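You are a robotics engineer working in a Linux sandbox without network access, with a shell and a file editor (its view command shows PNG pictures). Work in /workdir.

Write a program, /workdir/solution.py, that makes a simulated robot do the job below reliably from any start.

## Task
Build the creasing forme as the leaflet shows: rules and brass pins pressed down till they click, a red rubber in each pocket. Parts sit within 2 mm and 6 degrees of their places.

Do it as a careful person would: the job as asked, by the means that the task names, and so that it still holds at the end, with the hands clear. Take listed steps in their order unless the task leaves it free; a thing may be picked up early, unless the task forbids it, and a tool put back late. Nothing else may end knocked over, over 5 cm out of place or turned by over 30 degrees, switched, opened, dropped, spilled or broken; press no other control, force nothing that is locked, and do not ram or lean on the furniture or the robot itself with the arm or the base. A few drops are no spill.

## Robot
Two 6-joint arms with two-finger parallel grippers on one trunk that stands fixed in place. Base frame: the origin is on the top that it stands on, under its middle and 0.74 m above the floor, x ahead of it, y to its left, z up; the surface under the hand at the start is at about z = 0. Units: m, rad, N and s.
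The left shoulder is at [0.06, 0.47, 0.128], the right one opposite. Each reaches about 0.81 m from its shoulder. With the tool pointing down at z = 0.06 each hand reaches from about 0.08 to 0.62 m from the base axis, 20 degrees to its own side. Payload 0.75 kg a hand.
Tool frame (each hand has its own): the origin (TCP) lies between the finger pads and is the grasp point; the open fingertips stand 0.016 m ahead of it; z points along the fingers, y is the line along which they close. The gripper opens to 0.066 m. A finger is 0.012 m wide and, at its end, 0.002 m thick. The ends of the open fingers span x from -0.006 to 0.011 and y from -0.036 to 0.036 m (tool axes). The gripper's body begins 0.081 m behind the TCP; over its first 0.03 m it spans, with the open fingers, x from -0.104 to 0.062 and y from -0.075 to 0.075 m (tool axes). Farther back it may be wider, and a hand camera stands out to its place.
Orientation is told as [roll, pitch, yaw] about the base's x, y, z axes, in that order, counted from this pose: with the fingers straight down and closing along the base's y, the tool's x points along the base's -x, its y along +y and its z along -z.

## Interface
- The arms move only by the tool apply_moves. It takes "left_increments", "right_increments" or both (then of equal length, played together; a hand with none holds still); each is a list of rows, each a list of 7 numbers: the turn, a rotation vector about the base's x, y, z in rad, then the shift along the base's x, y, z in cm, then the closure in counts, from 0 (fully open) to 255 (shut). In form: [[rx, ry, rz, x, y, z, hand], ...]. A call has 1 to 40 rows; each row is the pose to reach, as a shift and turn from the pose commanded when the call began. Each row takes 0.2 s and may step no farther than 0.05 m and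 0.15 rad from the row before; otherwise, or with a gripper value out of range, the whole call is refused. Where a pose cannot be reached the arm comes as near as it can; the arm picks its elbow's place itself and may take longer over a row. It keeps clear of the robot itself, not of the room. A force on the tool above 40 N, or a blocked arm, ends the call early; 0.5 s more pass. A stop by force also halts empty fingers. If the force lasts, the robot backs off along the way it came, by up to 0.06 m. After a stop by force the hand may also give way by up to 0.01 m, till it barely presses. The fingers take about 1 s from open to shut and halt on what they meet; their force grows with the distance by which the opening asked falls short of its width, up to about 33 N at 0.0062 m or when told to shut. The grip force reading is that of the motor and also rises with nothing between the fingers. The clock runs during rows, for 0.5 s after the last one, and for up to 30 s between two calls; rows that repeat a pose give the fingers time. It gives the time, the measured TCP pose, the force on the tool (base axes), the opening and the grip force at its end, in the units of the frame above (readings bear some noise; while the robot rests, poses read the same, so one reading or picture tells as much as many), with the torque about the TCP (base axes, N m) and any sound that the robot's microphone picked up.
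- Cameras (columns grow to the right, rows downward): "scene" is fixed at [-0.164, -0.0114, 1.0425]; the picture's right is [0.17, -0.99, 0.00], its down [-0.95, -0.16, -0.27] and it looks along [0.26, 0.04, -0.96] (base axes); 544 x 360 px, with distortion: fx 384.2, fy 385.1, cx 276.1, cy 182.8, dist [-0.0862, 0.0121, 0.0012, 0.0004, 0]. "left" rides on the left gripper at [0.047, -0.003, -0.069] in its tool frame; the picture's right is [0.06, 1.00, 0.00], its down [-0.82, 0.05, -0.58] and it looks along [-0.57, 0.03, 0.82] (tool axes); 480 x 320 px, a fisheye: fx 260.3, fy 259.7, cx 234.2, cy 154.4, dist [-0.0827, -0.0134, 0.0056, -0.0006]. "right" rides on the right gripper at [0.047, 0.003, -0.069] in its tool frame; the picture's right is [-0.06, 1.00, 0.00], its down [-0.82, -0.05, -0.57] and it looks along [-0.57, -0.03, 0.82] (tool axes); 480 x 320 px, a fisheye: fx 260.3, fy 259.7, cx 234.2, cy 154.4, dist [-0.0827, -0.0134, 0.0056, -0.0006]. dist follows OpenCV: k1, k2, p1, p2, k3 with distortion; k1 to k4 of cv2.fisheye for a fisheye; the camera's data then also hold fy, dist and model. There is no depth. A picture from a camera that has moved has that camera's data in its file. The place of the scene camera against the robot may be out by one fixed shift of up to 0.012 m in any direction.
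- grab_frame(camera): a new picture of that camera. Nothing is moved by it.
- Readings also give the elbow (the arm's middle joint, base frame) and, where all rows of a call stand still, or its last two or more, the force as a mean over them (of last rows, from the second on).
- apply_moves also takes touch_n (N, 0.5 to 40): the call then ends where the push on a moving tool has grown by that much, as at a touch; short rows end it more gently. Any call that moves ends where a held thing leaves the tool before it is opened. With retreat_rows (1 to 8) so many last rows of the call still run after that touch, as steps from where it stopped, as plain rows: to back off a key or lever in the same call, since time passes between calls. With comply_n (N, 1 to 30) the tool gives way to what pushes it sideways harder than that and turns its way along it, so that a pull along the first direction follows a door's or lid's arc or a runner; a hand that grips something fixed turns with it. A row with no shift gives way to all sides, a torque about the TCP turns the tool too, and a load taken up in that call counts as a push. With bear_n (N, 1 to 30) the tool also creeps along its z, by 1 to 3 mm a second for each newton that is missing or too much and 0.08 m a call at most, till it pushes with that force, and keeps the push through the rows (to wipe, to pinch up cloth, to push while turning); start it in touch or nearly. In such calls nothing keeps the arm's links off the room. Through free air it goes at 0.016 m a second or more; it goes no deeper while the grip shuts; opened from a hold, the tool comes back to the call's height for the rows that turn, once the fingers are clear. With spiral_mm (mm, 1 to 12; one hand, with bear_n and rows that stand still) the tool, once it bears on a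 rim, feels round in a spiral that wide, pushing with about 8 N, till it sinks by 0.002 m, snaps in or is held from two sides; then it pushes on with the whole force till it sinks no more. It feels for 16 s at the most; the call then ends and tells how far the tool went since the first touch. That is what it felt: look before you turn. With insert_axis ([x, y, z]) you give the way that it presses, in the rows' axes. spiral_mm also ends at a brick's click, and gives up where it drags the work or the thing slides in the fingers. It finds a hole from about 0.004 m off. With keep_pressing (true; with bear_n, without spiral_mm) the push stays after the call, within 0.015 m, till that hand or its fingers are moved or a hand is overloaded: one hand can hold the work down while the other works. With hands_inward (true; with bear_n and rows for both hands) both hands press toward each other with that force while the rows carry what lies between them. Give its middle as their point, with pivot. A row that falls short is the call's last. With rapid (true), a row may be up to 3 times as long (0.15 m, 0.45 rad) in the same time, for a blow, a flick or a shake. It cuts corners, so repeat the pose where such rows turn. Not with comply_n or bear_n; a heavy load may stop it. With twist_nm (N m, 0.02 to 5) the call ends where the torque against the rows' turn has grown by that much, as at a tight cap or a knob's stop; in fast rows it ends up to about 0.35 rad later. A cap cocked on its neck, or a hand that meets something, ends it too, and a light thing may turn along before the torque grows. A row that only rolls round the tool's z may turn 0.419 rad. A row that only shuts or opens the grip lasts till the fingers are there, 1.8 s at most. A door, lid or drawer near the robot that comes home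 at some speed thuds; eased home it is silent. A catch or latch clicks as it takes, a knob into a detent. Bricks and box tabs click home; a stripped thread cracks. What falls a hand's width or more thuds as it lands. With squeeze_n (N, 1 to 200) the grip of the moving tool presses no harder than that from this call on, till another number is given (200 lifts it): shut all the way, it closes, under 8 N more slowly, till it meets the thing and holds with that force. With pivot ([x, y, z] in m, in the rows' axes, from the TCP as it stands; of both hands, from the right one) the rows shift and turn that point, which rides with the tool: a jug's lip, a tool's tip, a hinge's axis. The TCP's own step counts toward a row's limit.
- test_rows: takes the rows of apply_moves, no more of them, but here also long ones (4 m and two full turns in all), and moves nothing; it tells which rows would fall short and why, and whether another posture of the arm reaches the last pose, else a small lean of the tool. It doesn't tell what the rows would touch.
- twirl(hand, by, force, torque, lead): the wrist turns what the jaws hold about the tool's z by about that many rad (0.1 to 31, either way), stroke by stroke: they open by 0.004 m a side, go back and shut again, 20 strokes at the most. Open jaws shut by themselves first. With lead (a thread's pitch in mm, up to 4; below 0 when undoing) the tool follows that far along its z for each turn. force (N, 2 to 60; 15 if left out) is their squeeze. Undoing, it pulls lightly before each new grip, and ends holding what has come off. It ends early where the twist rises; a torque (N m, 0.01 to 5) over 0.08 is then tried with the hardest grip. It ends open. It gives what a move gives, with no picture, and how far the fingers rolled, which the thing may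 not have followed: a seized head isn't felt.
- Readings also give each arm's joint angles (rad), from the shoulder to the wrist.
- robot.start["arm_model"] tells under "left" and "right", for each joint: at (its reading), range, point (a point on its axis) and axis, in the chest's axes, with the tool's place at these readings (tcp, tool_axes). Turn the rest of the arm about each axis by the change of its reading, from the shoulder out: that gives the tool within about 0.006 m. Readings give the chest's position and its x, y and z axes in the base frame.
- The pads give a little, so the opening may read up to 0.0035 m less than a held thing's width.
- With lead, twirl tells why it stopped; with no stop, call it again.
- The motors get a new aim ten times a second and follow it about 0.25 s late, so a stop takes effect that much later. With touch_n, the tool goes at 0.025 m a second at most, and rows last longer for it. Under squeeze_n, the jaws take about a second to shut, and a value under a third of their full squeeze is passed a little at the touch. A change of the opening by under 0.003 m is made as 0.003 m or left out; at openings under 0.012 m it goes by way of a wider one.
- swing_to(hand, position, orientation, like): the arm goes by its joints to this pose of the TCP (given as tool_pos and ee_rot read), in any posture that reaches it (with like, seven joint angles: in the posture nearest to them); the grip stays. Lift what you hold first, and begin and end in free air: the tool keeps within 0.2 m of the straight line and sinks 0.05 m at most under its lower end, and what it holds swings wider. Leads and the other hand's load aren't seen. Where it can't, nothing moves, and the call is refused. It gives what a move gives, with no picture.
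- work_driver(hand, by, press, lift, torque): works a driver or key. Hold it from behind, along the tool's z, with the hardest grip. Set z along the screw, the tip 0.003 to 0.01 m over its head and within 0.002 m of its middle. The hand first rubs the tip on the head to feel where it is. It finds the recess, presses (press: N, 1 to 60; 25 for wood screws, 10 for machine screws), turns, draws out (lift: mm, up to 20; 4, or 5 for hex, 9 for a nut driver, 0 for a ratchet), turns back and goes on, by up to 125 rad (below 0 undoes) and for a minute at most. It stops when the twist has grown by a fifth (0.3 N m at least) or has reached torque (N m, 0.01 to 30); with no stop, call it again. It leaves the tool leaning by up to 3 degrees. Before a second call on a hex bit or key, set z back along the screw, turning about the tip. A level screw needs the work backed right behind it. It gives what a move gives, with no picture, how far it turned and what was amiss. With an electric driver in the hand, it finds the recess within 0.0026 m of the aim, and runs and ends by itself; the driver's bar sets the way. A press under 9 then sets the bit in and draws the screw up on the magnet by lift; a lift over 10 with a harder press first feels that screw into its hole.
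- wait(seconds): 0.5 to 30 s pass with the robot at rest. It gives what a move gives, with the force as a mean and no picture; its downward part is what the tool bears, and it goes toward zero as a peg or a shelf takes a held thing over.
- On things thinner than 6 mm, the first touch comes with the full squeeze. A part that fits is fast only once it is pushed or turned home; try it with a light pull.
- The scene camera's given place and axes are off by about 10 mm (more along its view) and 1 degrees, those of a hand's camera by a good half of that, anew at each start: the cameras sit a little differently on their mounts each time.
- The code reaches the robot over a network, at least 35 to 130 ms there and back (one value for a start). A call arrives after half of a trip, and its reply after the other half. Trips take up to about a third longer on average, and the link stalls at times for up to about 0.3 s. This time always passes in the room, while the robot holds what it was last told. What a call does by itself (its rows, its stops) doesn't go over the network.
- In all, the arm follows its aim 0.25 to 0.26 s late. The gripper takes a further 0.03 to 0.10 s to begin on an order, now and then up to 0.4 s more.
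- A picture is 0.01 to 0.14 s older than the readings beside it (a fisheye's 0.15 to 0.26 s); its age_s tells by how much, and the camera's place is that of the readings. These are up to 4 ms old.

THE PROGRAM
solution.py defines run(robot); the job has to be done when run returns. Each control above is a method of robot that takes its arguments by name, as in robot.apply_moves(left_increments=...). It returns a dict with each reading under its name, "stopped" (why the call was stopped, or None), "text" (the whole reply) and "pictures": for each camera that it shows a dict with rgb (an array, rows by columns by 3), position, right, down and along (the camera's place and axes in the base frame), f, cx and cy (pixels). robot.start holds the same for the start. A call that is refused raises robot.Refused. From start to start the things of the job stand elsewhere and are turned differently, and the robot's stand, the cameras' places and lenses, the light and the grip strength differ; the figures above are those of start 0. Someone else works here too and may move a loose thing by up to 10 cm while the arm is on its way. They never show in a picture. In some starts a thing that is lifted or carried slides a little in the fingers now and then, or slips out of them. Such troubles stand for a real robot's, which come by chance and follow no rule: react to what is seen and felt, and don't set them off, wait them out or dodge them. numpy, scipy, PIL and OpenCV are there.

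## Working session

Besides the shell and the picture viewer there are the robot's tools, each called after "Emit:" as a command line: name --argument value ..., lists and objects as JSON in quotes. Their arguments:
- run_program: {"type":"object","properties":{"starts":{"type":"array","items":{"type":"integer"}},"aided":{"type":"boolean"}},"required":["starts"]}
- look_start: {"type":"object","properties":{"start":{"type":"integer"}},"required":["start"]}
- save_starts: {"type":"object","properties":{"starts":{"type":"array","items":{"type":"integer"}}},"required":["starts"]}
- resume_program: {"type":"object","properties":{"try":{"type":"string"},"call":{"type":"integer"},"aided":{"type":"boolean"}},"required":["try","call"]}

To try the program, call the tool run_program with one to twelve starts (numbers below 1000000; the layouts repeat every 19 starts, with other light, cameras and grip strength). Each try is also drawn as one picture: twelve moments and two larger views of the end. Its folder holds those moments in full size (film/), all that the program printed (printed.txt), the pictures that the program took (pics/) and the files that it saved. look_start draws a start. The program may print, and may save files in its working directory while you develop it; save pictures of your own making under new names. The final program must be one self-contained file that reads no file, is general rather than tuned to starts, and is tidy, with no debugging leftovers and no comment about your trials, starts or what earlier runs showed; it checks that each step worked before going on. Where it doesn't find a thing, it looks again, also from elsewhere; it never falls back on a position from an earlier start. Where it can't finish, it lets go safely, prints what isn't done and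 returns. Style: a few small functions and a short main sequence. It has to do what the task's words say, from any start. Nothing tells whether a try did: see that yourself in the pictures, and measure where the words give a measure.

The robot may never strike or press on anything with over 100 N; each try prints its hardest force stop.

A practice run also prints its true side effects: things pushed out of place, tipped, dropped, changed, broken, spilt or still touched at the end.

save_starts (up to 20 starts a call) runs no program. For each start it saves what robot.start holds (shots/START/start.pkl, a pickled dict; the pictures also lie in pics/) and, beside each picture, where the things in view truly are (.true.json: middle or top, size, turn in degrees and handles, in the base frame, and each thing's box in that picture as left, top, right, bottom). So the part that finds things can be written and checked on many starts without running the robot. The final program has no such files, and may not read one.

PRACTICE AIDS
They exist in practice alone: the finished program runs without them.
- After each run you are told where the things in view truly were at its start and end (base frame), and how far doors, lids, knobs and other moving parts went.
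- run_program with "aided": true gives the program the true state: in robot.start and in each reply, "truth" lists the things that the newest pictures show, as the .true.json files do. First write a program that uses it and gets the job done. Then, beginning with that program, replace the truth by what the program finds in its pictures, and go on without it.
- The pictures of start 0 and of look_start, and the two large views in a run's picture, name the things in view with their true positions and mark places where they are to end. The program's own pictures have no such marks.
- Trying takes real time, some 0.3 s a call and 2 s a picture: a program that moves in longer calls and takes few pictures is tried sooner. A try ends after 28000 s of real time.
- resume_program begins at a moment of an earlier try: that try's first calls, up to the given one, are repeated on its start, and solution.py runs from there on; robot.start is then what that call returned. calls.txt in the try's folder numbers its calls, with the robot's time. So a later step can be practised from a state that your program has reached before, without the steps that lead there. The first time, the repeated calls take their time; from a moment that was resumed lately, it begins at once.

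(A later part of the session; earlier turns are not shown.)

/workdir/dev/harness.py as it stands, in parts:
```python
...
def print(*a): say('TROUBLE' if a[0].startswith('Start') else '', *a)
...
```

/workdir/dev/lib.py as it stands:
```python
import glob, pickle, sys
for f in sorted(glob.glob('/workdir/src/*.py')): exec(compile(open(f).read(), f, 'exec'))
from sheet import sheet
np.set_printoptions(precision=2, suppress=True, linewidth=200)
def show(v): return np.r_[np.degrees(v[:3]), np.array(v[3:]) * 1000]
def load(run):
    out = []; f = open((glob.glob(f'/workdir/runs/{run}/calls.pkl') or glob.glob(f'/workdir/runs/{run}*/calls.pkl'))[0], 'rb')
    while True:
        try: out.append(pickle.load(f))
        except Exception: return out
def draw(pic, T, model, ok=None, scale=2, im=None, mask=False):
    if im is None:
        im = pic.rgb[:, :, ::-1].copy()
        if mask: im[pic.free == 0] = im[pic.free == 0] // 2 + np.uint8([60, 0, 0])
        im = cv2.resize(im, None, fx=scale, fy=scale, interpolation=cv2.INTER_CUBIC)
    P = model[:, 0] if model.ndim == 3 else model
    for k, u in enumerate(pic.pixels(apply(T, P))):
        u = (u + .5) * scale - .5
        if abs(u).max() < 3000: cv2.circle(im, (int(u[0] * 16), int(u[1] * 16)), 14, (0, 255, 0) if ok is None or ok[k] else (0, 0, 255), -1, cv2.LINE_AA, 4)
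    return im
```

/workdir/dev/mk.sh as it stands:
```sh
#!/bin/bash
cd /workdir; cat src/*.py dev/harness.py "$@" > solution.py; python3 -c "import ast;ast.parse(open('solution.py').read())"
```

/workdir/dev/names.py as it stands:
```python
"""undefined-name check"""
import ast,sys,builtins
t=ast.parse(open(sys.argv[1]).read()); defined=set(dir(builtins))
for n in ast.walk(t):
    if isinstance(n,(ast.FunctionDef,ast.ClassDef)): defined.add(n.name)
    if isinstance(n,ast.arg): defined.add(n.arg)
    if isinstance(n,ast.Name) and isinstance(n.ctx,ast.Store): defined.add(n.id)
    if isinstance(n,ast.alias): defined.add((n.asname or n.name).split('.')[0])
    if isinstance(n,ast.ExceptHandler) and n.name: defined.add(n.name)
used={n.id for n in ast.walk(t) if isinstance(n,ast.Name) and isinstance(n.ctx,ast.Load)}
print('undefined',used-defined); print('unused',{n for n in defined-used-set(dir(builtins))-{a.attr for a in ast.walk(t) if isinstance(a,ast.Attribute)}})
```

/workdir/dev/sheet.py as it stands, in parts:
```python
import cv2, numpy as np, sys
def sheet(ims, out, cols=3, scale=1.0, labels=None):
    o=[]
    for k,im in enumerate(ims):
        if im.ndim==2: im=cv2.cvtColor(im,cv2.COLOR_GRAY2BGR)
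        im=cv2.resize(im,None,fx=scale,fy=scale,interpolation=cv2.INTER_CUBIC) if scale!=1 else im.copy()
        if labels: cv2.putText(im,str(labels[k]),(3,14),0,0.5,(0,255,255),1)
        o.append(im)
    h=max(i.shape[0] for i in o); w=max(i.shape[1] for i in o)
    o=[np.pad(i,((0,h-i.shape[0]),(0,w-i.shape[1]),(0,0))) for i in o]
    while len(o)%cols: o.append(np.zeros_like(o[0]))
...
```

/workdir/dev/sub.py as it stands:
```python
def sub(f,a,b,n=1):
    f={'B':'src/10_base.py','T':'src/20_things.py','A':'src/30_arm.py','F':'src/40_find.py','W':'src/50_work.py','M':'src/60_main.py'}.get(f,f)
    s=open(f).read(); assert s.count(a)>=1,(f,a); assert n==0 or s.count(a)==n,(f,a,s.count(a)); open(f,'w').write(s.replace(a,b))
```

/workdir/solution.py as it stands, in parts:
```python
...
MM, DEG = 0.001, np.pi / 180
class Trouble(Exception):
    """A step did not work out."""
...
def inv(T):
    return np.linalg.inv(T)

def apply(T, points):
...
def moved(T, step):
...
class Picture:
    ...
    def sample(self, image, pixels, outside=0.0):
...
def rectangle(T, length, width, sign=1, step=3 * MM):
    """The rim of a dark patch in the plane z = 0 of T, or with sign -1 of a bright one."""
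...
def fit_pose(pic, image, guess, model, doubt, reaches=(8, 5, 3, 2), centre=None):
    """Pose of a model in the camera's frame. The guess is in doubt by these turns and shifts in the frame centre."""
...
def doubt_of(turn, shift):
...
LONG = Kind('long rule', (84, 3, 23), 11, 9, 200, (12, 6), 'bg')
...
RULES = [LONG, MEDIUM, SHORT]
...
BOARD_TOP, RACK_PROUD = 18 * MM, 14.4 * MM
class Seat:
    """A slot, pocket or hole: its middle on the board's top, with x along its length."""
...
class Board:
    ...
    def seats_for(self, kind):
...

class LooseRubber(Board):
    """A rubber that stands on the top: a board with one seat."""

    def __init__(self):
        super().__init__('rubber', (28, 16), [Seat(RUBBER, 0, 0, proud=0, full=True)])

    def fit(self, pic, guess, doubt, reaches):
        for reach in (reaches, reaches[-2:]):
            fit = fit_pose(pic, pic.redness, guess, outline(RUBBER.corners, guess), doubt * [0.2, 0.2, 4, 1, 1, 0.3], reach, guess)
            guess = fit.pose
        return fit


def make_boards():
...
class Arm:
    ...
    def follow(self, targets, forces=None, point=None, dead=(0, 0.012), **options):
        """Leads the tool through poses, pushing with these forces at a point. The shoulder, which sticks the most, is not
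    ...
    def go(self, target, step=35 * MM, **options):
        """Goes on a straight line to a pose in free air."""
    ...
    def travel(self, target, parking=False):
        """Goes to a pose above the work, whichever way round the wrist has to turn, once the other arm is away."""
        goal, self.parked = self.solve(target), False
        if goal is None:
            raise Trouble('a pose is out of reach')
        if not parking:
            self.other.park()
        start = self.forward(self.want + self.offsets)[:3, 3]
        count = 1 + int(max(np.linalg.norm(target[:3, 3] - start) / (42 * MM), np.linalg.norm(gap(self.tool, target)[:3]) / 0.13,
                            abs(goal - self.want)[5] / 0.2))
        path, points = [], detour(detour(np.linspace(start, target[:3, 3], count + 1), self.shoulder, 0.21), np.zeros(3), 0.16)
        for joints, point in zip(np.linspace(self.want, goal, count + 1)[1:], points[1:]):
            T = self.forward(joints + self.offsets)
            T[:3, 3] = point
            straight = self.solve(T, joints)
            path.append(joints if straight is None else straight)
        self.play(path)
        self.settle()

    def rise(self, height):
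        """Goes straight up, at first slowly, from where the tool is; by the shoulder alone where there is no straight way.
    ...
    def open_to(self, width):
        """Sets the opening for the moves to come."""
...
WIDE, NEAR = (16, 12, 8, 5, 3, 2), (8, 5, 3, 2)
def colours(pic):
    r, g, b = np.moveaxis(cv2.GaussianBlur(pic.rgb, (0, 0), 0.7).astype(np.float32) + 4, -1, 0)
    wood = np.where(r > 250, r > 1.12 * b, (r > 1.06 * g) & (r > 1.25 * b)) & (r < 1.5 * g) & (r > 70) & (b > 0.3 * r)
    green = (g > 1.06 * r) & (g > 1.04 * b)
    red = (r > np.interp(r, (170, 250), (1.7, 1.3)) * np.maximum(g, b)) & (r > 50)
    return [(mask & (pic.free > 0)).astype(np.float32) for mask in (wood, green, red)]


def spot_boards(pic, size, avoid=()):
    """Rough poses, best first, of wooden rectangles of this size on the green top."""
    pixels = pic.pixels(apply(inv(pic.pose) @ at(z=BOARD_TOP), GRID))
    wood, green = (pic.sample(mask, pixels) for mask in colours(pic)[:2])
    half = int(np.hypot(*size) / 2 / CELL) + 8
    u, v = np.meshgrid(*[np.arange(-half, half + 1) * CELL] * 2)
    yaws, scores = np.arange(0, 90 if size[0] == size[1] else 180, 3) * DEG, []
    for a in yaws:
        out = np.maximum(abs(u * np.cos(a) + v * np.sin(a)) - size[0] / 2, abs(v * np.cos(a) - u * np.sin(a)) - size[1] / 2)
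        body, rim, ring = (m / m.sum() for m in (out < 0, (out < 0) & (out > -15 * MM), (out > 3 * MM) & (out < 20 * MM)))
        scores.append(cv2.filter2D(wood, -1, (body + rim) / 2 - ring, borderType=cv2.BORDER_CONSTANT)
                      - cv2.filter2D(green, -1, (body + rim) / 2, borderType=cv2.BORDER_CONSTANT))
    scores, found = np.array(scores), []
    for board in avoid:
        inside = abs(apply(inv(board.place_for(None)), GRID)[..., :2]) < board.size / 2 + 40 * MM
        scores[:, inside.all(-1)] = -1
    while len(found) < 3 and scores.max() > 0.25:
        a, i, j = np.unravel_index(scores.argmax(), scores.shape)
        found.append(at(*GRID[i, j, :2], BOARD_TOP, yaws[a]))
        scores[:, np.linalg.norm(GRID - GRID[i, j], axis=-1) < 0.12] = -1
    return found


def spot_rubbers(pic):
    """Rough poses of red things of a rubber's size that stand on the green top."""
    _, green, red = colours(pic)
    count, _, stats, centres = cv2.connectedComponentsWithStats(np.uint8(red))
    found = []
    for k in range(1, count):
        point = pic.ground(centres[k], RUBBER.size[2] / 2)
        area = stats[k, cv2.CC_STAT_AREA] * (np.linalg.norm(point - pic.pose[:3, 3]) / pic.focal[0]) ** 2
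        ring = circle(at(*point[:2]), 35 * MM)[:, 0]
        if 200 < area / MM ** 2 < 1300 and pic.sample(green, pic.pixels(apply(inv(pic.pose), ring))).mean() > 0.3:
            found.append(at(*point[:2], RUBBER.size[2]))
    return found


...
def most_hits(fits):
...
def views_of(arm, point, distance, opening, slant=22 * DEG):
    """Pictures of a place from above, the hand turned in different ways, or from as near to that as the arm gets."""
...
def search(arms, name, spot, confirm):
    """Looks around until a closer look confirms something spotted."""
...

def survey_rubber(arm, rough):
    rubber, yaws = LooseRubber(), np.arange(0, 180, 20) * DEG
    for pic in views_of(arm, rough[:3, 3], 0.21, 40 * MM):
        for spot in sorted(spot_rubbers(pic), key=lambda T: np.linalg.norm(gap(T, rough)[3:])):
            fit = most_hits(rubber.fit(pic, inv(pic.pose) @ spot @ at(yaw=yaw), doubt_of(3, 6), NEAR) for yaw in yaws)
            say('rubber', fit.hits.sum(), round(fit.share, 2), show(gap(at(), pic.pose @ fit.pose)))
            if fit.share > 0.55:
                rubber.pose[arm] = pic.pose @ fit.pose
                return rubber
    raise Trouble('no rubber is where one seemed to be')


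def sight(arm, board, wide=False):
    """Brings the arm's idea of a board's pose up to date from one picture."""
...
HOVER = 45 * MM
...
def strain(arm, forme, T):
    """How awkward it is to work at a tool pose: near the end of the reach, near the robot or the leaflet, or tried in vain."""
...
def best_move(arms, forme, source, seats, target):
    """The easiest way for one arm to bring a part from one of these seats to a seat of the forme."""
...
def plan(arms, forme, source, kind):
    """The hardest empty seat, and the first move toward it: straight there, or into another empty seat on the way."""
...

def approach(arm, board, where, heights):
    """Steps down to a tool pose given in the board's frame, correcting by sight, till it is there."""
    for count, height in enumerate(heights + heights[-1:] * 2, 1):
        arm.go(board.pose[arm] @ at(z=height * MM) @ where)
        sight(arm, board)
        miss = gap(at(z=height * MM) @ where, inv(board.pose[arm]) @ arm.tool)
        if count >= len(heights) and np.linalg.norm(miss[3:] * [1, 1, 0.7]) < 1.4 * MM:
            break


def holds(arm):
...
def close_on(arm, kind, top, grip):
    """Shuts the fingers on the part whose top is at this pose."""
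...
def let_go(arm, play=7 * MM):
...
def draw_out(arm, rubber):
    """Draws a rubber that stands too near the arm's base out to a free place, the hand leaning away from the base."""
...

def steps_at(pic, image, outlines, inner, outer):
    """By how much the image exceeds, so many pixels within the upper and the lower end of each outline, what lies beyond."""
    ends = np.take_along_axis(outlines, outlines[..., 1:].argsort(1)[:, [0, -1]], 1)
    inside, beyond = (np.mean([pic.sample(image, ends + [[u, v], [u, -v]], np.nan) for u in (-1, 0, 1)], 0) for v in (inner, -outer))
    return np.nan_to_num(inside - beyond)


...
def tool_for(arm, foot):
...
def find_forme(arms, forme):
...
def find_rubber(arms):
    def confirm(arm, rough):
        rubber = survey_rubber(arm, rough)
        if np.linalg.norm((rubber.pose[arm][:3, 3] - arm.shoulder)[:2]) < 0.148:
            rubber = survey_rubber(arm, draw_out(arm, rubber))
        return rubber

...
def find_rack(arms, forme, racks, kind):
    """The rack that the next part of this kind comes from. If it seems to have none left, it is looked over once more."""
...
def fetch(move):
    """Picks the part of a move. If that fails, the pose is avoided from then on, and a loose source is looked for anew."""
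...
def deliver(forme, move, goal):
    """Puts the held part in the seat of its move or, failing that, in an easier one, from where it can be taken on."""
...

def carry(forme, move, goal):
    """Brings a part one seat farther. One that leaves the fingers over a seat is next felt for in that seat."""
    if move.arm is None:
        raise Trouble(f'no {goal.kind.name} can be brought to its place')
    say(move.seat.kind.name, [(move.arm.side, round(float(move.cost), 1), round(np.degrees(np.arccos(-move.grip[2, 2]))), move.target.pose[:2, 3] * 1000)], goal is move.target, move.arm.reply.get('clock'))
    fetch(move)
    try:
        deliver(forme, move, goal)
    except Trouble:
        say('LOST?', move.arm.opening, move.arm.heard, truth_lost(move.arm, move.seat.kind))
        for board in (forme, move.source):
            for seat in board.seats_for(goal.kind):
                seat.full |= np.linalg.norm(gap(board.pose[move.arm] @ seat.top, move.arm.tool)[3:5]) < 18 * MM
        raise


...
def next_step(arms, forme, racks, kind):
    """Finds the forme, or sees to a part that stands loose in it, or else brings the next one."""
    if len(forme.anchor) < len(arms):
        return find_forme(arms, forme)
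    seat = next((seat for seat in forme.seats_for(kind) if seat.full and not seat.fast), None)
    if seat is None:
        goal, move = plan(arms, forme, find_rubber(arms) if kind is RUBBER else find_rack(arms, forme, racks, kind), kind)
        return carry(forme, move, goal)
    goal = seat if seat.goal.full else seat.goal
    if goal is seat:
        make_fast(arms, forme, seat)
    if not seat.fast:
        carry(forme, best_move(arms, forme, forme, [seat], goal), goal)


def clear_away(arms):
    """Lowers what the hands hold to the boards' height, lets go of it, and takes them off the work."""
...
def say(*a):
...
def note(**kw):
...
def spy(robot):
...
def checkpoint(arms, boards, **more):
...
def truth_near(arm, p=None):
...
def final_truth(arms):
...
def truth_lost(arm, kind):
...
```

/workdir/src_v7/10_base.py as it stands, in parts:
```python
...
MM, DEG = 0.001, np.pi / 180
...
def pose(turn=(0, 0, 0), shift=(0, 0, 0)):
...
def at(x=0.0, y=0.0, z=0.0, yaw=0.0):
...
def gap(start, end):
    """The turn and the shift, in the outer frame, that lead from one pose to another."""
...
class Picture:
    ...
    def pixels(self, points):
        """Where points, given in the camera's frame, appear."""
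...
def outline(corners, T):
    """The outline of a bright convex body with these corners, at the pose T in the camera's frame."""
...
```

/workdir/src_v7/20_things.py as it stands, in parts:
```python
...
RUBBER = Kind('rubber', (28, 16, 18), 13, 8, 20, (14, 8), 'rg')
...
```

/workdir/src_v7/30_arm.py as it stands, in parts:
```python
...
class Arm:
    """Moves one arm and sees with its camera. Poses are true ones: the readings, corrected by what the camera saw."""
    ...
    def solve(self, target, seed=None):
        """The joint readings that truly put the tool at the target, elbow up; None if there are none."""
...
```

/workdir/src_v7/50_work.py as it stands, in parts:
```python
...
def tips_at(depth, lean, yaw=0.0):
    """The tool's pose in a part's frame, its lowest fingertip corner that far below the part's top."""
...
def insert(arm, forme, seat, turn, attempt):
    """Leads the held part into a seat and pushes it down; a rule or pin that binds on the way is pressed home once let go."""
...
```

View /workdir/runs/037_start775/film.png

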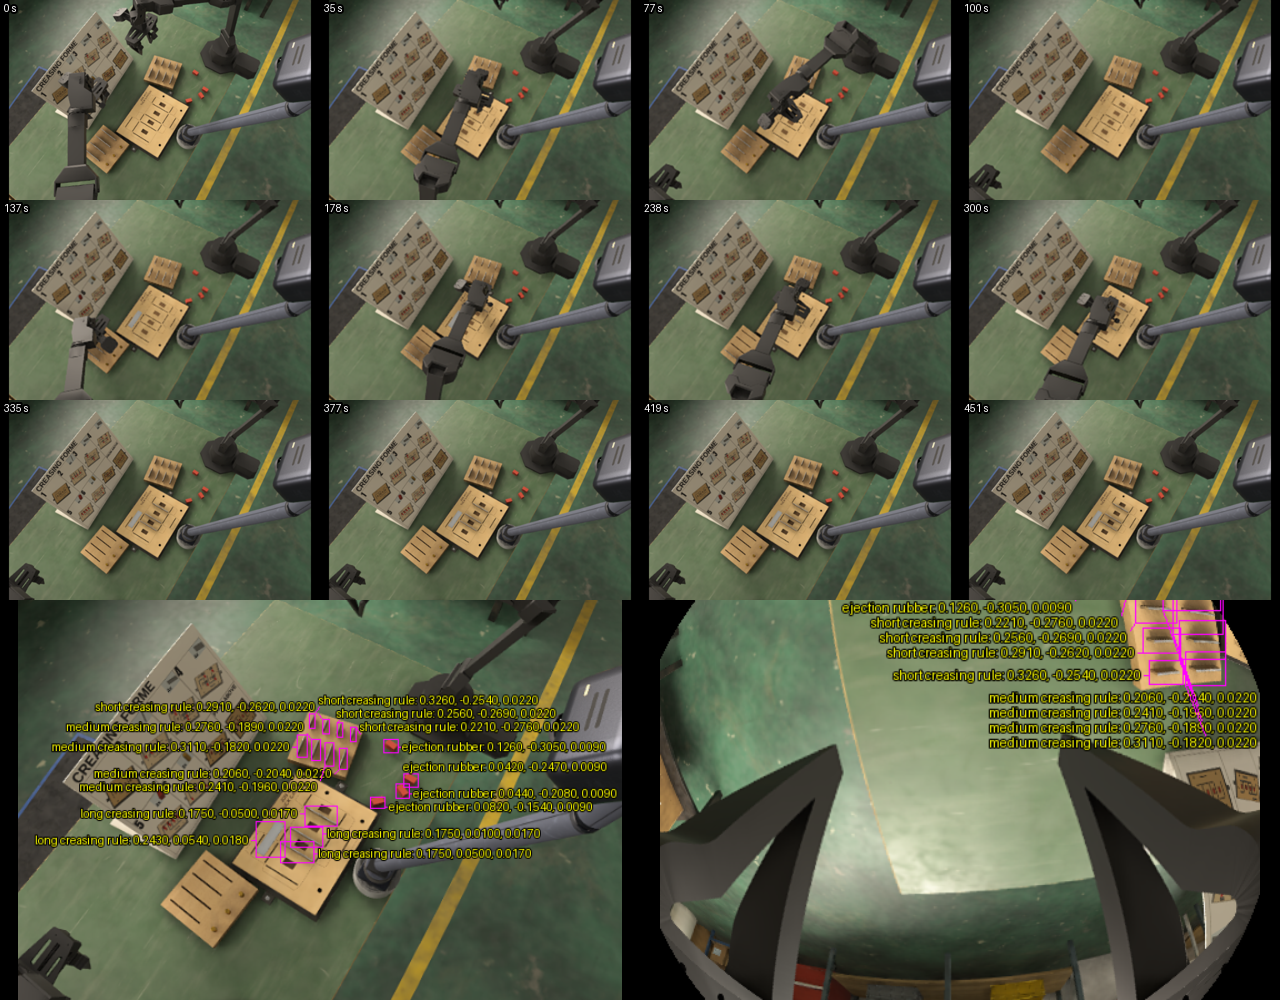

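```bash
cd /workdir && cat > dev/fs.py <<'EOF'
import sys; sys.path.insert(0,'/workdir/dev')
from lib import *
L=load(sys.argv[1]); n=0; idx=[]
calls=[c for c in L if c[0] not in('note','start')]
for i,(name,kw,r) in enumerate(calls):
    if name=='apply_moves' and r.get('stopped') and 'force' in r['stopped']: idx.append(i)
for i in idx:
    for j in range(i-3,i+2):
        name,kw,r=calls[j]
        if name=='apply_moves':
            s='left' if 'left_increments' in kw else 'right'
            print(j+1,len(kw[s+'_increments']),np.array(kw[s+'_increments'][-1]),{k:v for k,v in kw.items() if 'incr' not in k},r[s+'_tool_pos'],r[s+'_ee_rot'],r[s+'_ft_force'],np.array(r[s+'_joint angles']),r[s+'_opening'],(r['stopped'] or '')[:30])
        else: print(j+1,name,kw)
    print()
EOF
python3 dev/fs.py 037_start763; grep -c "draw out" runs/03[3467]*/out.txt | grep -v ":0"; grep -h -A3 "draw out" runs/03[346]*/out.txt | grep -E "radius|opening|\*" | cut -c1-120
```

```text
927 7 [ 0.01  0.04 -0.08  0.62 -0.47 -7.65 77.  ] {} [0.2225, 0.4669, 0.0645] [0.009, 0.517, 0.085] [5.1, 0.7, 5.8] [-0.01 -0.09  0.    2.37  0.03  1.38  0.06] 0.0463 
928 grab_frame {'camera': 'left'}
929 8 [ 0.01 -0.02  0.01 -3.29 -0.16 -5.78 77.  ] {} [0.1939, 0.465, 0.012] [0.012, 0.489, 0.089] [10.9, 3.4, 36.2] [-0.01 -0.03  0.    2.54  0.03  1.12  0.06] 0.0458 
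930 2 [  0.   0.   0.   0.   0.   0. 255.] {'squeeze_n': 12} [0.1938, 0.4629, 0.0123] [0.002, 0.488, 0.089] [4.9, -0.7, 8.8] [-0.   -0.04  0.    2.54  0.04  1.13  0.06] 0.0411 stopped in row 1 (left hand): 
931 9 [ -0.12  -0.35  -0.69   3.31 -14.47  13.64 100.  ] {} [0.2258, 0.3191, 0.1406] [-0.017, 0.154, -0.613] [2.0, -0.7, -9.5] [ 0.71 -0.29  0.    2.19  0.03  1.4   0.09] 0.039 

977 grab_frame {'camera': 'left'}
978 6 [ 0.01 -0.02 -0.08  0.83 -0.82 -6.61 77.  ] {} [0.2281, 0.4612, 0.0703] [0.01, 0.477, 0.068] [2.1, 0.2, 4.2] [ 0.02 -0.12  0.    2.35  0.03  1.38  0.07] 0.0466 
979 grab_frame {'camera': 'left'}
980 10 [ 0.    0.05  0.01 -3.89  0.34 -6.68 77.  ] {} [0.1946, 0.4627, 0.0121] [0.007, 0.506, 0.056] [1.7, 1.7, 4.8] [ 0.01 -0.02  0.    2.53  0.03  1.14  0.05] 0.0464 stopped in row 10 (left hand):
981 14 [ -0.12  -0.34  -0.66   8.48 -18.61  13.08 100.  ] {} [0.2789, 0.2807, 0.1433] [-0.019, 0.152, -0.609] [-8.6, 7.4, -3.6] [ 0.69 -0.09  0.    1.97  0.03  1.41  0.07] 0.0405 

runs/033_start212/out.txt:1
runs/033_start226/out.txt:1
runs/033_start380/out.txt:1
runs/033_start389/out.txt:1
runs/034_start212/out.txt:1
runs/034_start402/out.txt:1
runs/036_start579/out.txt:1
runs/037_start587/out.txt:1
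runs/037_start763/out.txt:3
runs/037_start769/out.txt:1
  radius 0.13632675897272908
  opening 0.015 ejecti [0.185, 0.471, 0.009] y90 t0 [0.0, 0.018] dz8.9
  radius 0.14737954775295672
  opening 0.0288 ejecti [0.128, -0.348, 0.009] y-126 t0 [0.0, 0.018] dz11.7
  radius 0.15047548650332485
  opening 0.0297 ejecti [-0.005, -0.334, 0.009] y-83 t0 [0.0, 0.018] dz10.9
  radius 0.1264738606315141
  opening 0.0298 ejecti [0.067, -0.352, 0.009] y-111 t0 [0.0, 0.018] dz10.7
  radius 0.13616429600017035
  opening 0.0252 ejecti [0.186, 0.472, 0.009] y62 t0 [0.0, 0.018] dz9.0
  radius 0.1339956272843611
  opening 0.0418 ejecti [0.185, 0.473, 0.009] y59 t0 [0.0, 0.018] dz7.5
  radius 0.1260097283157095
  opening 0.03 ejecti [0.065, -0.353, 0.009] y-111 t0 [0.0, 0.018] dz9.5
```

```bash
cd /workdir && cat > dev/fs2.py <<'EOF'
import sys; sys.path.insert(0,'/workdir/dev')
from lib import *
L=load('037_start763'); n=0; ims=[]
for j,(name,kw,r) in enumerate(L):
    if name not in('note','start'): n+=1
    if name=='note' and kw['what']=='sight' and n in (928,979):
        pic=Picture(L[j-1][2]['pictures']['left']); T=kw['fit']['pose']
        im=draw(pic,T,outline(RUBBER.corners,T),scale=4)
        c=np.int32(pic.pixels(T[:3,3])*4)
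        ims.append(im[max(c[1]-200,0):max(c[1]-200,0)+400,c[0]-250:c[0]+250]); print(show(gap(at(),kw['pic']@T)))
cv2.imwrite('/workdir/v/a.png',np.hstack(ims))
EOF
python3 dev/fs2.py
```

```text
[  0.33   0.52 149.8  177.64 470.89   5.66]
[  0.27   0.29 142.88 179.16 469.26   6.71]
```

View /workdir/v/a.png

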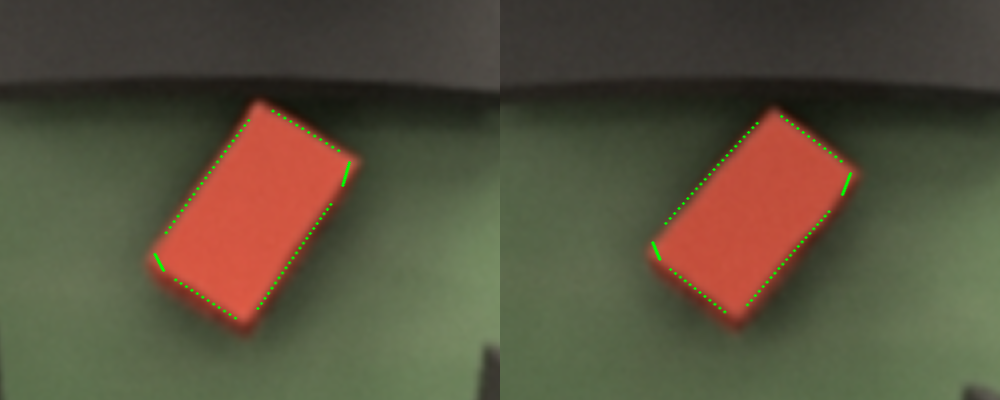

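```bash
cd /workdir && PYTHONPATH=dev python3 - <<'EOF'
from sub import sub
sub('W', "first = at(*rubber.pose[arm][:3, 3] - start) @ first", "first = at(*rubber.pose[arm][:2, 3] - start[:2]) @ first")
EOF
cat > dev/ho.py <<'EOF'
import sys; sys.path.insert(0,'/workdir/dev')
from lib import *
class R: pass
for s,c in ((0,(.175,.01)),(5,(.425,-.01)),(12,(.175,-.06))):
    r=R(); r.start=pickle.load(open(f'/workdir/shots/{s}/start.pkl','rb'))
    arms=[Arm(r,x) for x in ('left','right')]
    print(s,[a.shoulder for a in arms])
    for z in (.075,.12,.16,.2):
        out=[]
        for a,sg in zip(arms,(1,-1)):
            for roll in (0,np.pi):
                T=at(*c,z)@pose((-sg*45*DEG,0,0))@tips_at(0,0,roll)
                q=a.solve(T); out.append(None if q is None else q[2:])
        print('  ',z,*out)
EOF
python3 dev/ho.py
```

```text
0 [array([0.06, 0.47, 0.13]), array([ 0.06, -0.47,  0.13])]
   0.075 [2.13 1.11 0.28 0.22] [ 2.13  1.1   0.28 -2.92] [2.06 1.02 0.28 0.32] [ 2.06  1.02  0.28 -2.82]
   0.12 [2.07 0.74 0.38 0.6 ] [ 2.07  0.74  0.37 -2.54] [2.   0.69 0.38 0.67] [ 2.    0.69  0.38 -2.47]
   0.16 [2.   0.56 0.48 0.8 ] [ 2.    0.56  0.48 -2.34] [1.92 0.53 0.49 0.85] [ 1.92  0.53  0.48 -2.29]
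   0.2 [1.91 0.46 0.6  0.93] [ 1.91  0.45  0.6  -2.21] [1.84 0.43 0.6  0.97] [ 1.84  0.43  0.6  -2.17]
5 [array([0.06, 0.47, 0.13]), array([ 0.06, -0.47,  0.13])]
   0.075 [1.39 0.85 0.78 0.22] [ 1.4   0.85  0.78 -2.92] [1.47 0.88 0.78 0.16] [ 1.47  0.88  0.78 -2.98]
   0.12 [1.33 0.77 0.86 0.34] [ 1.33  0.77  0.86 -2.8 ] [1.4  0.8  0.86 0.28] [ 1.4   0.79  0.86 -2.86]
   0.16 [1.25 0.71 0.95 0.44] [ 1.25  0.71  0.94 -2.7 ] [1.33 0.73 0.94 0.39] [ 1.33  0.73  0.94 -2.76]
   0.2 [1.14 0.66 1.04 0.53] [ 1.14  0.66  1.04 -2.61] [1.22 0.68 1.04 0.48] [ 1.22  0.68  1.03 -2.66]
12 [array([0.06, 0.47, 0.13]), array([ 0.06, -0.47,  0.13])]
   0.075 [1.86 0.79 0.29 0.59] [ 1.86  0.79  0.29 -2.55] [2.31 1.26 0.31 0.02] None
   0.12 [1.8  0.56 0.4  0.83] [ 1.8   0.56  0.4  -2.3 ] [2.24 0.85 0.39 0.45] [ 2.24  0.85  0.39 -2.69]
   0.16 [1.73 0.44 0.51 0.97] [ 1.73  0.44  0.51 -2.17] [2.16 0.64 0.5  0.68] [ 2.16  0.64  0.5  -2.46]
   0.2 [1.64 0.36 0.62 1.06] [ 1.64  0.36  0.62 -2.08] [2.06 0.52 0.62 0.83] [ 2.06  0.52  0.62 -2.31]
```

```bash
cd /workdir && PYTHONPATH=dev python3 - <<'EOF'
from sub import sub
sub('T', '''class LooseRubber(Board):
    """A rubber that stands on the top: a board with one seat."""

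    def __init__(self):
        super().__init__('rubber', (28, 16), [Seat(RUBBER, 0, 0, proud=0, full=True)])
''', '''class LyingRule(Board):
    """A rule that has fallen: a board as large as its face, on the table or on another board."""
    variants = [at(), at(z=-BOARD_TOP)]

    def __init__(self, kind):
        super().__init__(f'fallen {kind.name}', kind.size[::2] / MM, [])
        self.kind, self.top = kind, inv(pose((-np.pi / 2, 0, 0), kind.size * [0, 0.5, -0.5]))

    def spot(self, pic):
        return spot_boards(pic, self.size, steel=True)

    def fit(self, pic, guess, doubt, reaches):
        colour = np.log(cv2.GaussianBlur(np.float32(pic.rgb), (0, 0), 0.6) + 30)
        middle = pic.pixels(apply(guess, np.linspace([-0.3, 0, 0], [0.3, 0, 0], 9) * self.size[0]))
        steel = [np.median(pic.sample(channel, middle)) for channel in np.moveaxis(colour, -1, 0)]
        unlike = np.tanh(3 * np.linalg.norm(colour - steel, axis=-1)) / 3
        return fit_pose(pic, unlike, guess, rectangle(at(), *self.size, step=1.5 * MM), doubt * 2, reaches, guess)


class LooseRubber(Board):
    """A rubber that stands on the top: a board with one seat."""
    variants = [at(yaw=yaw * DEG) for yaw in range(0, 180, 20)]

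    def __init__(self):
        super().__init__('rubber', (28, 16), [Seat(RUBBER, 0, 0, proud=0, full=True)])

    def spot(self, pic):
        return spot_rubbers(pic)
''')
sub('F', '''    return [(mask & (pic.free > 0)).astype(np.float32) for mask in (wood, green, red)]''',
'''    return [(mask & (pic.free > 0)).astype(np.float32) for mask in (wood, green, red, ~(wood | green | red) & (g > 60))]''')
sub('F', '''def spot_boards(pic, size, avoid=()):
    """Rough poses, best first, of wooden rectangles of this size on the green top."""''', '''def spot_boards(pic, size, avoid=(), steel=False):
    """Rough poses, best first, of wooden or steel rectangles of this size on the green top."""''')
sub('F', '''    wood, green = (pic.sample(mask, pixels) for mask in colours(pic)[:2])
''', '''    wood, green, _, grey = (pic.sample(mask, pixels) for mask in colours(pic))
    stuff, least = (grey, 0.5) if steel else (wood, 0.25)
''')
sub('F', "cv2.filter2D(wood, -1", "cv2.filter2D(stuff, -1")
sub('F', "scores.max() > 0.25:", "scores.max() > least:")
sub('F', "_, green, red = colours(pic)", "_, green, red, _ = colours(pic)")
sub('F', '''def survey_rubber(arm, rough):
    rubber, yaws = LooseRubber(), np.arange(0, 180, 20) * DEG
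    for pic in views_of(arm, rough[:3, 3], 0.21, 40 * MM):
        for spot in sorted(spot_rubbers(pic), key=lambda T: np.linalg.norm(gap(T, rough)[3:])):
            fit = most_hits(rubber.fit(pic, inv(pic.pose) @ spot @ at(yaw=yaw), doubt_of(3, 6), NEAR) for yaw in yaws)
            say('rubber', fit.hits.sum(), round(fit.share, 2), show(gap(at(), pic.pose @ fit.pose)))
            if fit.share > 0.55:
                rubber.pose[arm] = pic.pose @ fit.pose
                return rubber
    raise Trouble('no rubber is where one seemed to be')
''', '''def survey_loose(arm, thing, rough):
    """Looks from above at the place where a rubber or a fallen rule seemed to be, and finds its pose."""
    for pic in views_of(arm, rough[:3, 3], 0.21, 40 * MM):
        for spot in sorted(thing.spot(pic), key=lambda T: np.linalg.norm(gap(T, rough)[3:])):
            fit = most_hits(thing.fit(pic, inv(pic.pose) @ spot @ T, doubt_of(3, 6), NEAR) for T in thing.variants)
            say(thing.name, fit.hits.sum(), round(fit.share, 2), show(gap(at(), pic.pose @ fit.pose)))
            note(what='loose', pic=pic.pose, fit=fit, board=thing.name, spot=spot)
            if fit.share > 0.55:
                thing.pose = {arm: pic.pose @ fit.pose}
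                return thing
    raise Trouble(f'no {thing.name} is where one seemed to be')
''')
sub('M', "survey_rubber(arm, rough)", "survey_loose(arm, LooseRubber(), rough)")
sub('M', "survey_rubber(arm, draw_out(arm, rubber))", "survey_loose(arm, rubber, draw_out(arm, rubber))")
sub('A', '''        """Goes to a pose above the work, whichever way round the wrist has to turn, once the other arm is away."""''',
 '''        """Goes to a pose above the work, whichever way round the wrist has to turn, once the other arm, if empty, is away."""''')
sub('A', "        if not parking:\n", "        if not parking and not self.other.load:\n")
sub('W', '''def approach(arm, board, where, heights):''', '''def approach(arm, board, where, heights, up=np.array([0, 0, 1])):''')
sub('W', '''        arm.go(board.pose[arm] @ at(z=height * MM) @ where)
        sight(arm, board)
        miss = gap(at(z=height * MM) @ where, inv(board.pose[arm]) @ arm.tool)
''', '''        goal = at(*up * height * MM) @ where
        arm.go(board.pose[arm] @ goal)
        sight(arm, board)
        miss = gap(goal, inv(board.pose[arm]) @ arm.tool)
''')
sub('W', '''def steps_at(''', '''def pick_lying(arm, forme, rule):
    """Takes a fallen rule by its edges, near one end, with the fingertips on what it lies on."""
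    grip = at(x=-min(rule.size[0] / 2 - 3 * MM, 28 * MM)) @ tips_at(rule.kind.size[1], 0)
    face = min((at(), at(yaw=np.pi)), key=lambda face: strain(arm, forme, rule.pose[arm] @ face @ grip))
    arm.open_to(rule.size[1] + 10 * MM)
    arm.travel(at(z=HOVER) @ rule.pose[arm] @ face @ grip)
    sight(arm, rule, wide=True)
    approach(arm, rule, face @ grip, (20, 7))
    say('  above', truth_near(arm))
    arm.follow([at(z=z * MM) @ rule.pose[arm] @ face @ grip for z in (3, 1, -1, -2)], np.linspace([0, 0, 0], [0, 0, -3], 4))
    say('  down', arm.reply[arm.side + '_ft_force'], truth_near(arm))
    close_on(arm, rule.kind, rule.pose[arm] @ face @ rule.top, inv(rule.top) @ grip)
    arm.rise(0.1)
    say('  up', arm.opening, truth_near(arm))


def hand_over(giver, forme):
    """Passes a rule held by its edges to the other hand, which takes it by its faces; gives that hand's move."""
    taker, kind = giver.other, giver.load
    top = at(*forme.pose[giver][:2, 3], 0.13, np.pi * (giver.shoulder[1] < 0)) @ pose((45 * DEG, 0, 0))
    upended = giver.held @ pose((0, np.pi, 0), (0, 0, -kind.size[2]))
    giver.held = min((giver.held, upended), key=lambda held: strain(giver, forme, top @ inv(held)))
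    giver.travel(top @ inv(giver.held))
    sight(giver, forme, wide=True)
    top, taken = inv(forme.pose[giver]) @ giver.tool @ giver.held, inv(giver.held)[0, 3]
    seat = Seat(kind, 0, 0)
    seat.top = top @ at(x=np.sign(taken) * min(0, abs(taken) - 23 * MM), z=-2 * MM)
    move = min((best_move([taker], forme, forme, [seat], goal) for goal in forme.seats_for(kind) if not goal.full), key=lambda m: m.cost)
    if move.arm is None or not holds(giver):
        raise Trouble(f'the {kind.name} cannot be handed over')
    where = seat.top @ at(yaw=move.turn) @ move.grip
    say('  offered', giver.joints, move.cost, truth_near(giver))
    taker.open_to(22 * MM)
    taker.travel(forme.pose[taker] @ at(*top[:3, 2] * 60 * MM) @ where)
    sight(taker, forme, wide=True)
    approach(taker, forme, where, (22, 0), top[:3, 2])
    say('  taking', taker.joints, truth_near(taker))
    close_on(taker, kind, forme.pose[taker] @ top @ at(yaw=move.turn), move.grip)
    let_go(giver, 12 * MM)
    giver.go(giver.tool @ at(z=-50 * MM), step=12 * MM)
    say('  handed', taker.opening, truth_near(taker))
    return move


def steps_at(''')
sub('M', '''def carry(forme, move, goal):
    """Brings a part one seat farther. One that leaves the fingers over a seat is next felt for in that seat."""
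    if move.arm is None:
        raise Trouble(f'no {goal.kind.name} can be brought to its place')
''', '''def retrieve(arms, forme, kind):
    """Looks for a rule that has fallen and puts it in the forme; tells whether one was found."""
    rule = LyingRule(kind)
    try:
        search(arms, rule.name, rule.spot, lambda arm, rough: survey_loose(arm, rule, rough))
    except Trouble:
        return False
    arm, = rule.pose
    pick_lying(arm, forme, rule)
    move = hand_over(arm, forme)
    deliver(forme, move, move.target)
    return True


def carry(forme, move, goal):
    """Brings a part one seat farther. One that leaves the fingers over a seat is next felt for in that seat."""
    if move.arm is None:
        raise Trouble(f'no {goal.kind.name} can be brought to its place')
''')
sub('M', '''    if seat is None:
''', '''    if seat is None:
        count = sum(seat.full for board in [forme] + racks for seat in board.seats_for(kind))
        if kind in RULES and count < len(forme.seats_for(kind)) and retrieve(arms, forme, kind):
            return
''')
EOF
cat > dev/drop.py <<'EOF'

def run(robot):
    robot = spy(robot)
    arms = [Arm(robot, side) for side in ('left', 'right')]
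    arms[0].other, arms[1].other = arms[::-1]
    forme, racks = make_boards()
    rng = np.random.default_rng(int(abs(robot.start['left_tool_pos'][0]) * 1e5))
    find_forme(arms, forme)
    for kind in DROPS:
        try:
            rack = find_rack(arms, forme, racks, kind)
            goal, move = plan(arms, forme, rack, kind)
            fetch(move); arm = move.arm
            arm.rise(55 * MM)
            a = arm.tool; b = forme.pose[arm] @ tool_for(arm, move.target.beside @ at(z=40 * MM, yaw=move.target_turn))
            T = moved(a, gap(a, b) * rng.uniform(0.35, 1) * [0, 0, 0, 1, 1, 1]); T = moved(T, [0, 0, rng.uniform(-.4, .4), 0, 0, 0])
            arm.travel(T); let_go(arm, 3 * MM); robot.wait(seconds=1)
            say('DROPPED', truth_lost(arm, kind))
            clear_away(arms)
            for _ in range(3):
                checkpoint(arms, [forme] + racks)
                try:
                    if not retrieve(arms, forme, kind): say('NOT FOUND')
                    break
                except Trouble as t:
                    say('TROUBLE', t); clear_away(arms)
            say('RESULT', kind.name, [(s.full, s.fast) for s in forme.seats_for(kind) if s.full])
        except Trouble as t:
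            say('TROUBLE setup', t); clear_away(arms)
    clear_away(arms)
    say('END', final_truth(arms))
DROPS = [LONG]
EOF
dev/mk.sh dev/drop.py && python3 dev/names.py solution.py | head
```

```text
undefined {'STATE'}
unused {'_', '_tm', '__getattr__', 'truth_all'}
```

Emit:
run_program --starts '[775,765,772]' --aided true

```text
start 775: the program ran to its end; ended at 190 s after 114 calls; force stops 0; side effects: none; picture: runs/038_start775/film.png
truly, at the start (base frame, m): ejection rubber middle [0.082, -0.154, 0.009], turned -43.0 degrees; ejection rubber middle [0.044, -0.208, 0.009], turned -118.0 degrees; ejection rubber middle [0.042, -0.247, 0.009], turned -93.0 degrees; ejection rubber middle [0.126, -0.305, 0.009], turned -96.0 degrees; long creasing rule middle [0.307, 0.283, 0.022], turned -94.0 degrees; long creasing rule middle [0.305, 0.247, 0.022], turned -94.0 degrees; long creasing rule middle [0.302, 0.211, 0.022], turned -94.0 degrees; long creasing rule middle [0.299, 0.175, 0.022], turned -94.0 degrees; medium creasing rule middle [0.206, -0.204, 0.022], turned -78.0 degrees; medium creasing rule middle [0.241, -0.196, 0.022], turned -78.0 degrees; medium creasing rule middle [0.276, -0.189, 0.022], turned -78.0 degrees; medium creasing rule middle [0.311, -0.182, 0.022], turned -78.0 degrees; short creasing rule middle [0.221, -0.276, 0.022], turned -78.0 degrees; short creasing rule middle [0.256, -0.269, 0.022], turned -78.0 degrees; short creasing rule middle [0.291, -0.262, 0.022], turned -78.0 degrees; short creasing rule middle [0.326, -0.254, 0.022], turned -78.0 degrees
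truly, at the end (base frame, m): ejection rubber middle [0.082, -0.154, 0.009], turned -43.0 degrees; ejection rubber middle [0.044, -0.208, 0.009], turned -118.0 degrees; ejection rubber middle [0.042, -0.247, 0.009], turned -93.0 degrees; ejection rubber middle [0.126, -0.305, 0.009], turned -96.0 degrees; long creasing rule middle [0.307, 0.283, 0.022], turned -94.0 degrees; long creasing rule middle [0.305, 0.247, 0.022], turned -94.0 degrees; long creasing rule middle [0.302, 0.211, 0.022], turned -94.0 degrees; long creasing rule middle [0.175, 0.11, 0.018], turned -90.0 degrees; medium creasing rule middle [0.206, -0.204, 0.022], turned -78.0 degrees; medium creasing rule middle [0.241, -0.196, 0.022], turned -78.0 degrees; medium creasing rule middle [0.276, -0.189, 0.022], turned -78.0 degrees; medium creasing rule middle [0.311, -0.182, 0.022], turned -78.0 degrees; short creasing rule middle [0.221, -0.276, 0.022], turned -78.0 degrees; short creasing rule middle [0.256, -0.269, 0.022], turned -78.0 degrees; short creasing rule middle [0.291, -0.262, 0.022], turned -78.0 degrees; short creasing rule middle [0.326, -0.254, 0.022], turned -78.0 degrees

start 765: the program ran to its end; ended at 150 s after 88 calls; force stops 3, the hardest at 54 N; side effects: none; picture: runs/038_start765/film.png
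truly, at the start (base frame, m): ejection rubber middle [0.562, 0.158, 0.009], turned 129.0 degrees; ejection rubber middle [0.562, 0.217, 0.009], turned 102.0 degrees; ejection rubber middle [0.598, 0.274, 0.009], turned 126.0 degrees; ejection rubber middle [0.541, 0.373, 0.009], turned 103.0 degrees; long creasing rule middle [0.36, -0.373, 0.022], turned 72.0 degrees; long creasing rule middle [0.371, -0.338, 0.022], turned 72.0 degrees; long creasing rule middle [0.382, -0.304, 0.022], turned 72.0 degrees; long creasing rule middle [0.393, -0.27, 0.022], turned 72.0 degrees; medium creasing rule middle [0.455, 0.27, 0.022], turned 89.0 degrees; medium creasing rule middle [0.419, 0.27, 0.022], turned 89.0 degrees; medium creasing rule middle [0.383, 0.271, 0.022], turned 89.0 degrees; medium creasing rule middle [0.347, 0.272, 0.022], turned 89.0 degrees; short creasing rule middle [0.457, 0.344, 0.022], turned 89.0 degrees; short creasing rule middle [0.421, 0.344, 0.022], turned 89.0 degrees; short creasing rule middle [0.385, 0.345, 0.022], turned 89.0 degrees; short creasing rule middle [0.349, 0.346, 0.022], turned 89.0 degrees
truly, at the end (base frame, m): ejection rubber middle [0.562, 0.158, 0.009], turned 129.0 degrees; ejection rubber middle [0.562, 0.217, 0.009], turned 102.0 degrees; ejection rubber middle [0.598, 0.274, 0.009], turned 126.0 degrees; ejection rubber middle [0.541, 0.373, 0.009], turned 103.0 degrees; long creasing rule middle [0.385, -0.174, 0.005], turned 71.0 degrees; long creasing rule middle [0.371, -0.338, 0.022], turned 72.0 degrees; long creasing rule middle [0.382, -0.304, 0.022], turned 72.0 degrees; long creasing rule middle [0.393, -0.27, 0.022], turned 72.0 degrees; medium creasing rule middle [0.455, 0.27, 0.022], turned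 89.0 degrees; medium creasing rule middle [0.419, 0.27, 0.022], turned 89.0 degrees; medium creasing rule middle [0.383, 0.271, 0.022], turned 89.0 degrees; medium creasing rule middle [0.347, 0.272, 0.022], turned 89.0 degrees; short creasing rule middle [0.457, 0.344, 0.022], turned 89.0 degrees; short creasing rule middle [0.421, 0.344, 0.022], turned 89.0 degrees; short creasing rule middle [0.385, 0.345, 0.022], turned 89.0 degrees; short creasing rule middle [0.349, 0.346, 0.022], turned 89.0 degrees

start 772: the program ran to its end; ended at 170 s after 81 calls; force stops 0; side effects: none; picture: runs/038_start772/film.png
truly, at the start (base frame, m): ejection rubber middle [0.163, 0.119, 0.009], turned 95.0 degrees; ejection rubber middle [0.346, 0.098, 0.009], turned 52.0 degrees; ejection rubber middle [0.252, 0.139, 0.009], turned 140.0 degrees; ejection rubber middle [0.318, 0.321, 0.009], turned 100.0 degrees; long creasing rule middle [0.206, -0.371, 0.022], turned 98.0 degrees; long creasing rule middle [0.201, -0.335, 0.022], turned 98.0 degrees; long creasing rule middle [0.196, -0.3, 0.022], turned 98.0 degrees; long creasing rule middle [0.191, -0.264, 0.022], turned 98.0 degrees; medium creasing rule middle [0.194, 0.255, 0.022], turned 108.0 degrees; medium creasing rule middle [0.16, 0.244, 0.022], turned 108.0 degrees; medium creasing rule middle [0.126, 0.233, 0.022], turned 108.0 degrees; medium creasing rule middle [0.091, 0.222, 0.022], turned 108.0 degrees; short creasing rule middle [0.172, 0.326, 0.022], turned 108.0 degrees; short creasing rule middle [0.138, 0.315, 0.022], turned 108.0 degrees; short creasing rule middle [0.103, 0.304, 0.022], turned 108.0 degrees; short creasing rule middle [0.069, 0.293, 0.022],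 turned 108.0 degrees
truly, at the end (base frame, m): ejection rubber middle [0.163, 0.119, 0.009], turned 95.0 degrees; ejection rubber middle [0.346, 0.098, 0.009], turned 52.0 degrees; ejection rubber middle [0.252, 0.139, 0.009], turned 140.0 degrees; ejection rubber middle [0.318, 0.321, 0.009], turned 100.0 degrees; long creasing rule middle [0.186, -0.208, 0.008], turned 92.0 degrees; long creasing rule middle [0.201, -0.336, 0.022], turned 98.0 degrees; long creasing rule middle [0.196, -0.301, 0.022], turned 98.0 degrees; long creasing rule middle [0.191, -0.265, 0.022], turned 98.0 degrees; medium creasing rule middle [0.194, 0.255, 0.022], turned 108.0 degrees; medium creasing rule middle [0.16, 0.244, 0.022], turned 108.0 degrees; medium creasing rule middle [0.126, 0.233, 0.022], turned 108.0 degrees; medium creasing rule middle [0.091, 0.222, 0.022], turned 108.0 degrees; short creasing rule middle [0.172, 0.326, 0.022], turned 108.0 degrees; short creasing rule middle [0.138, 0.315, 0.022], turned 108.0 degrees; short creasing rule middle [0.103, 0.304, 0.022], turned 108.0 degrees; short creasing rule middle [0.069, 0.293, 0.022], turned 108.0 degrees
```

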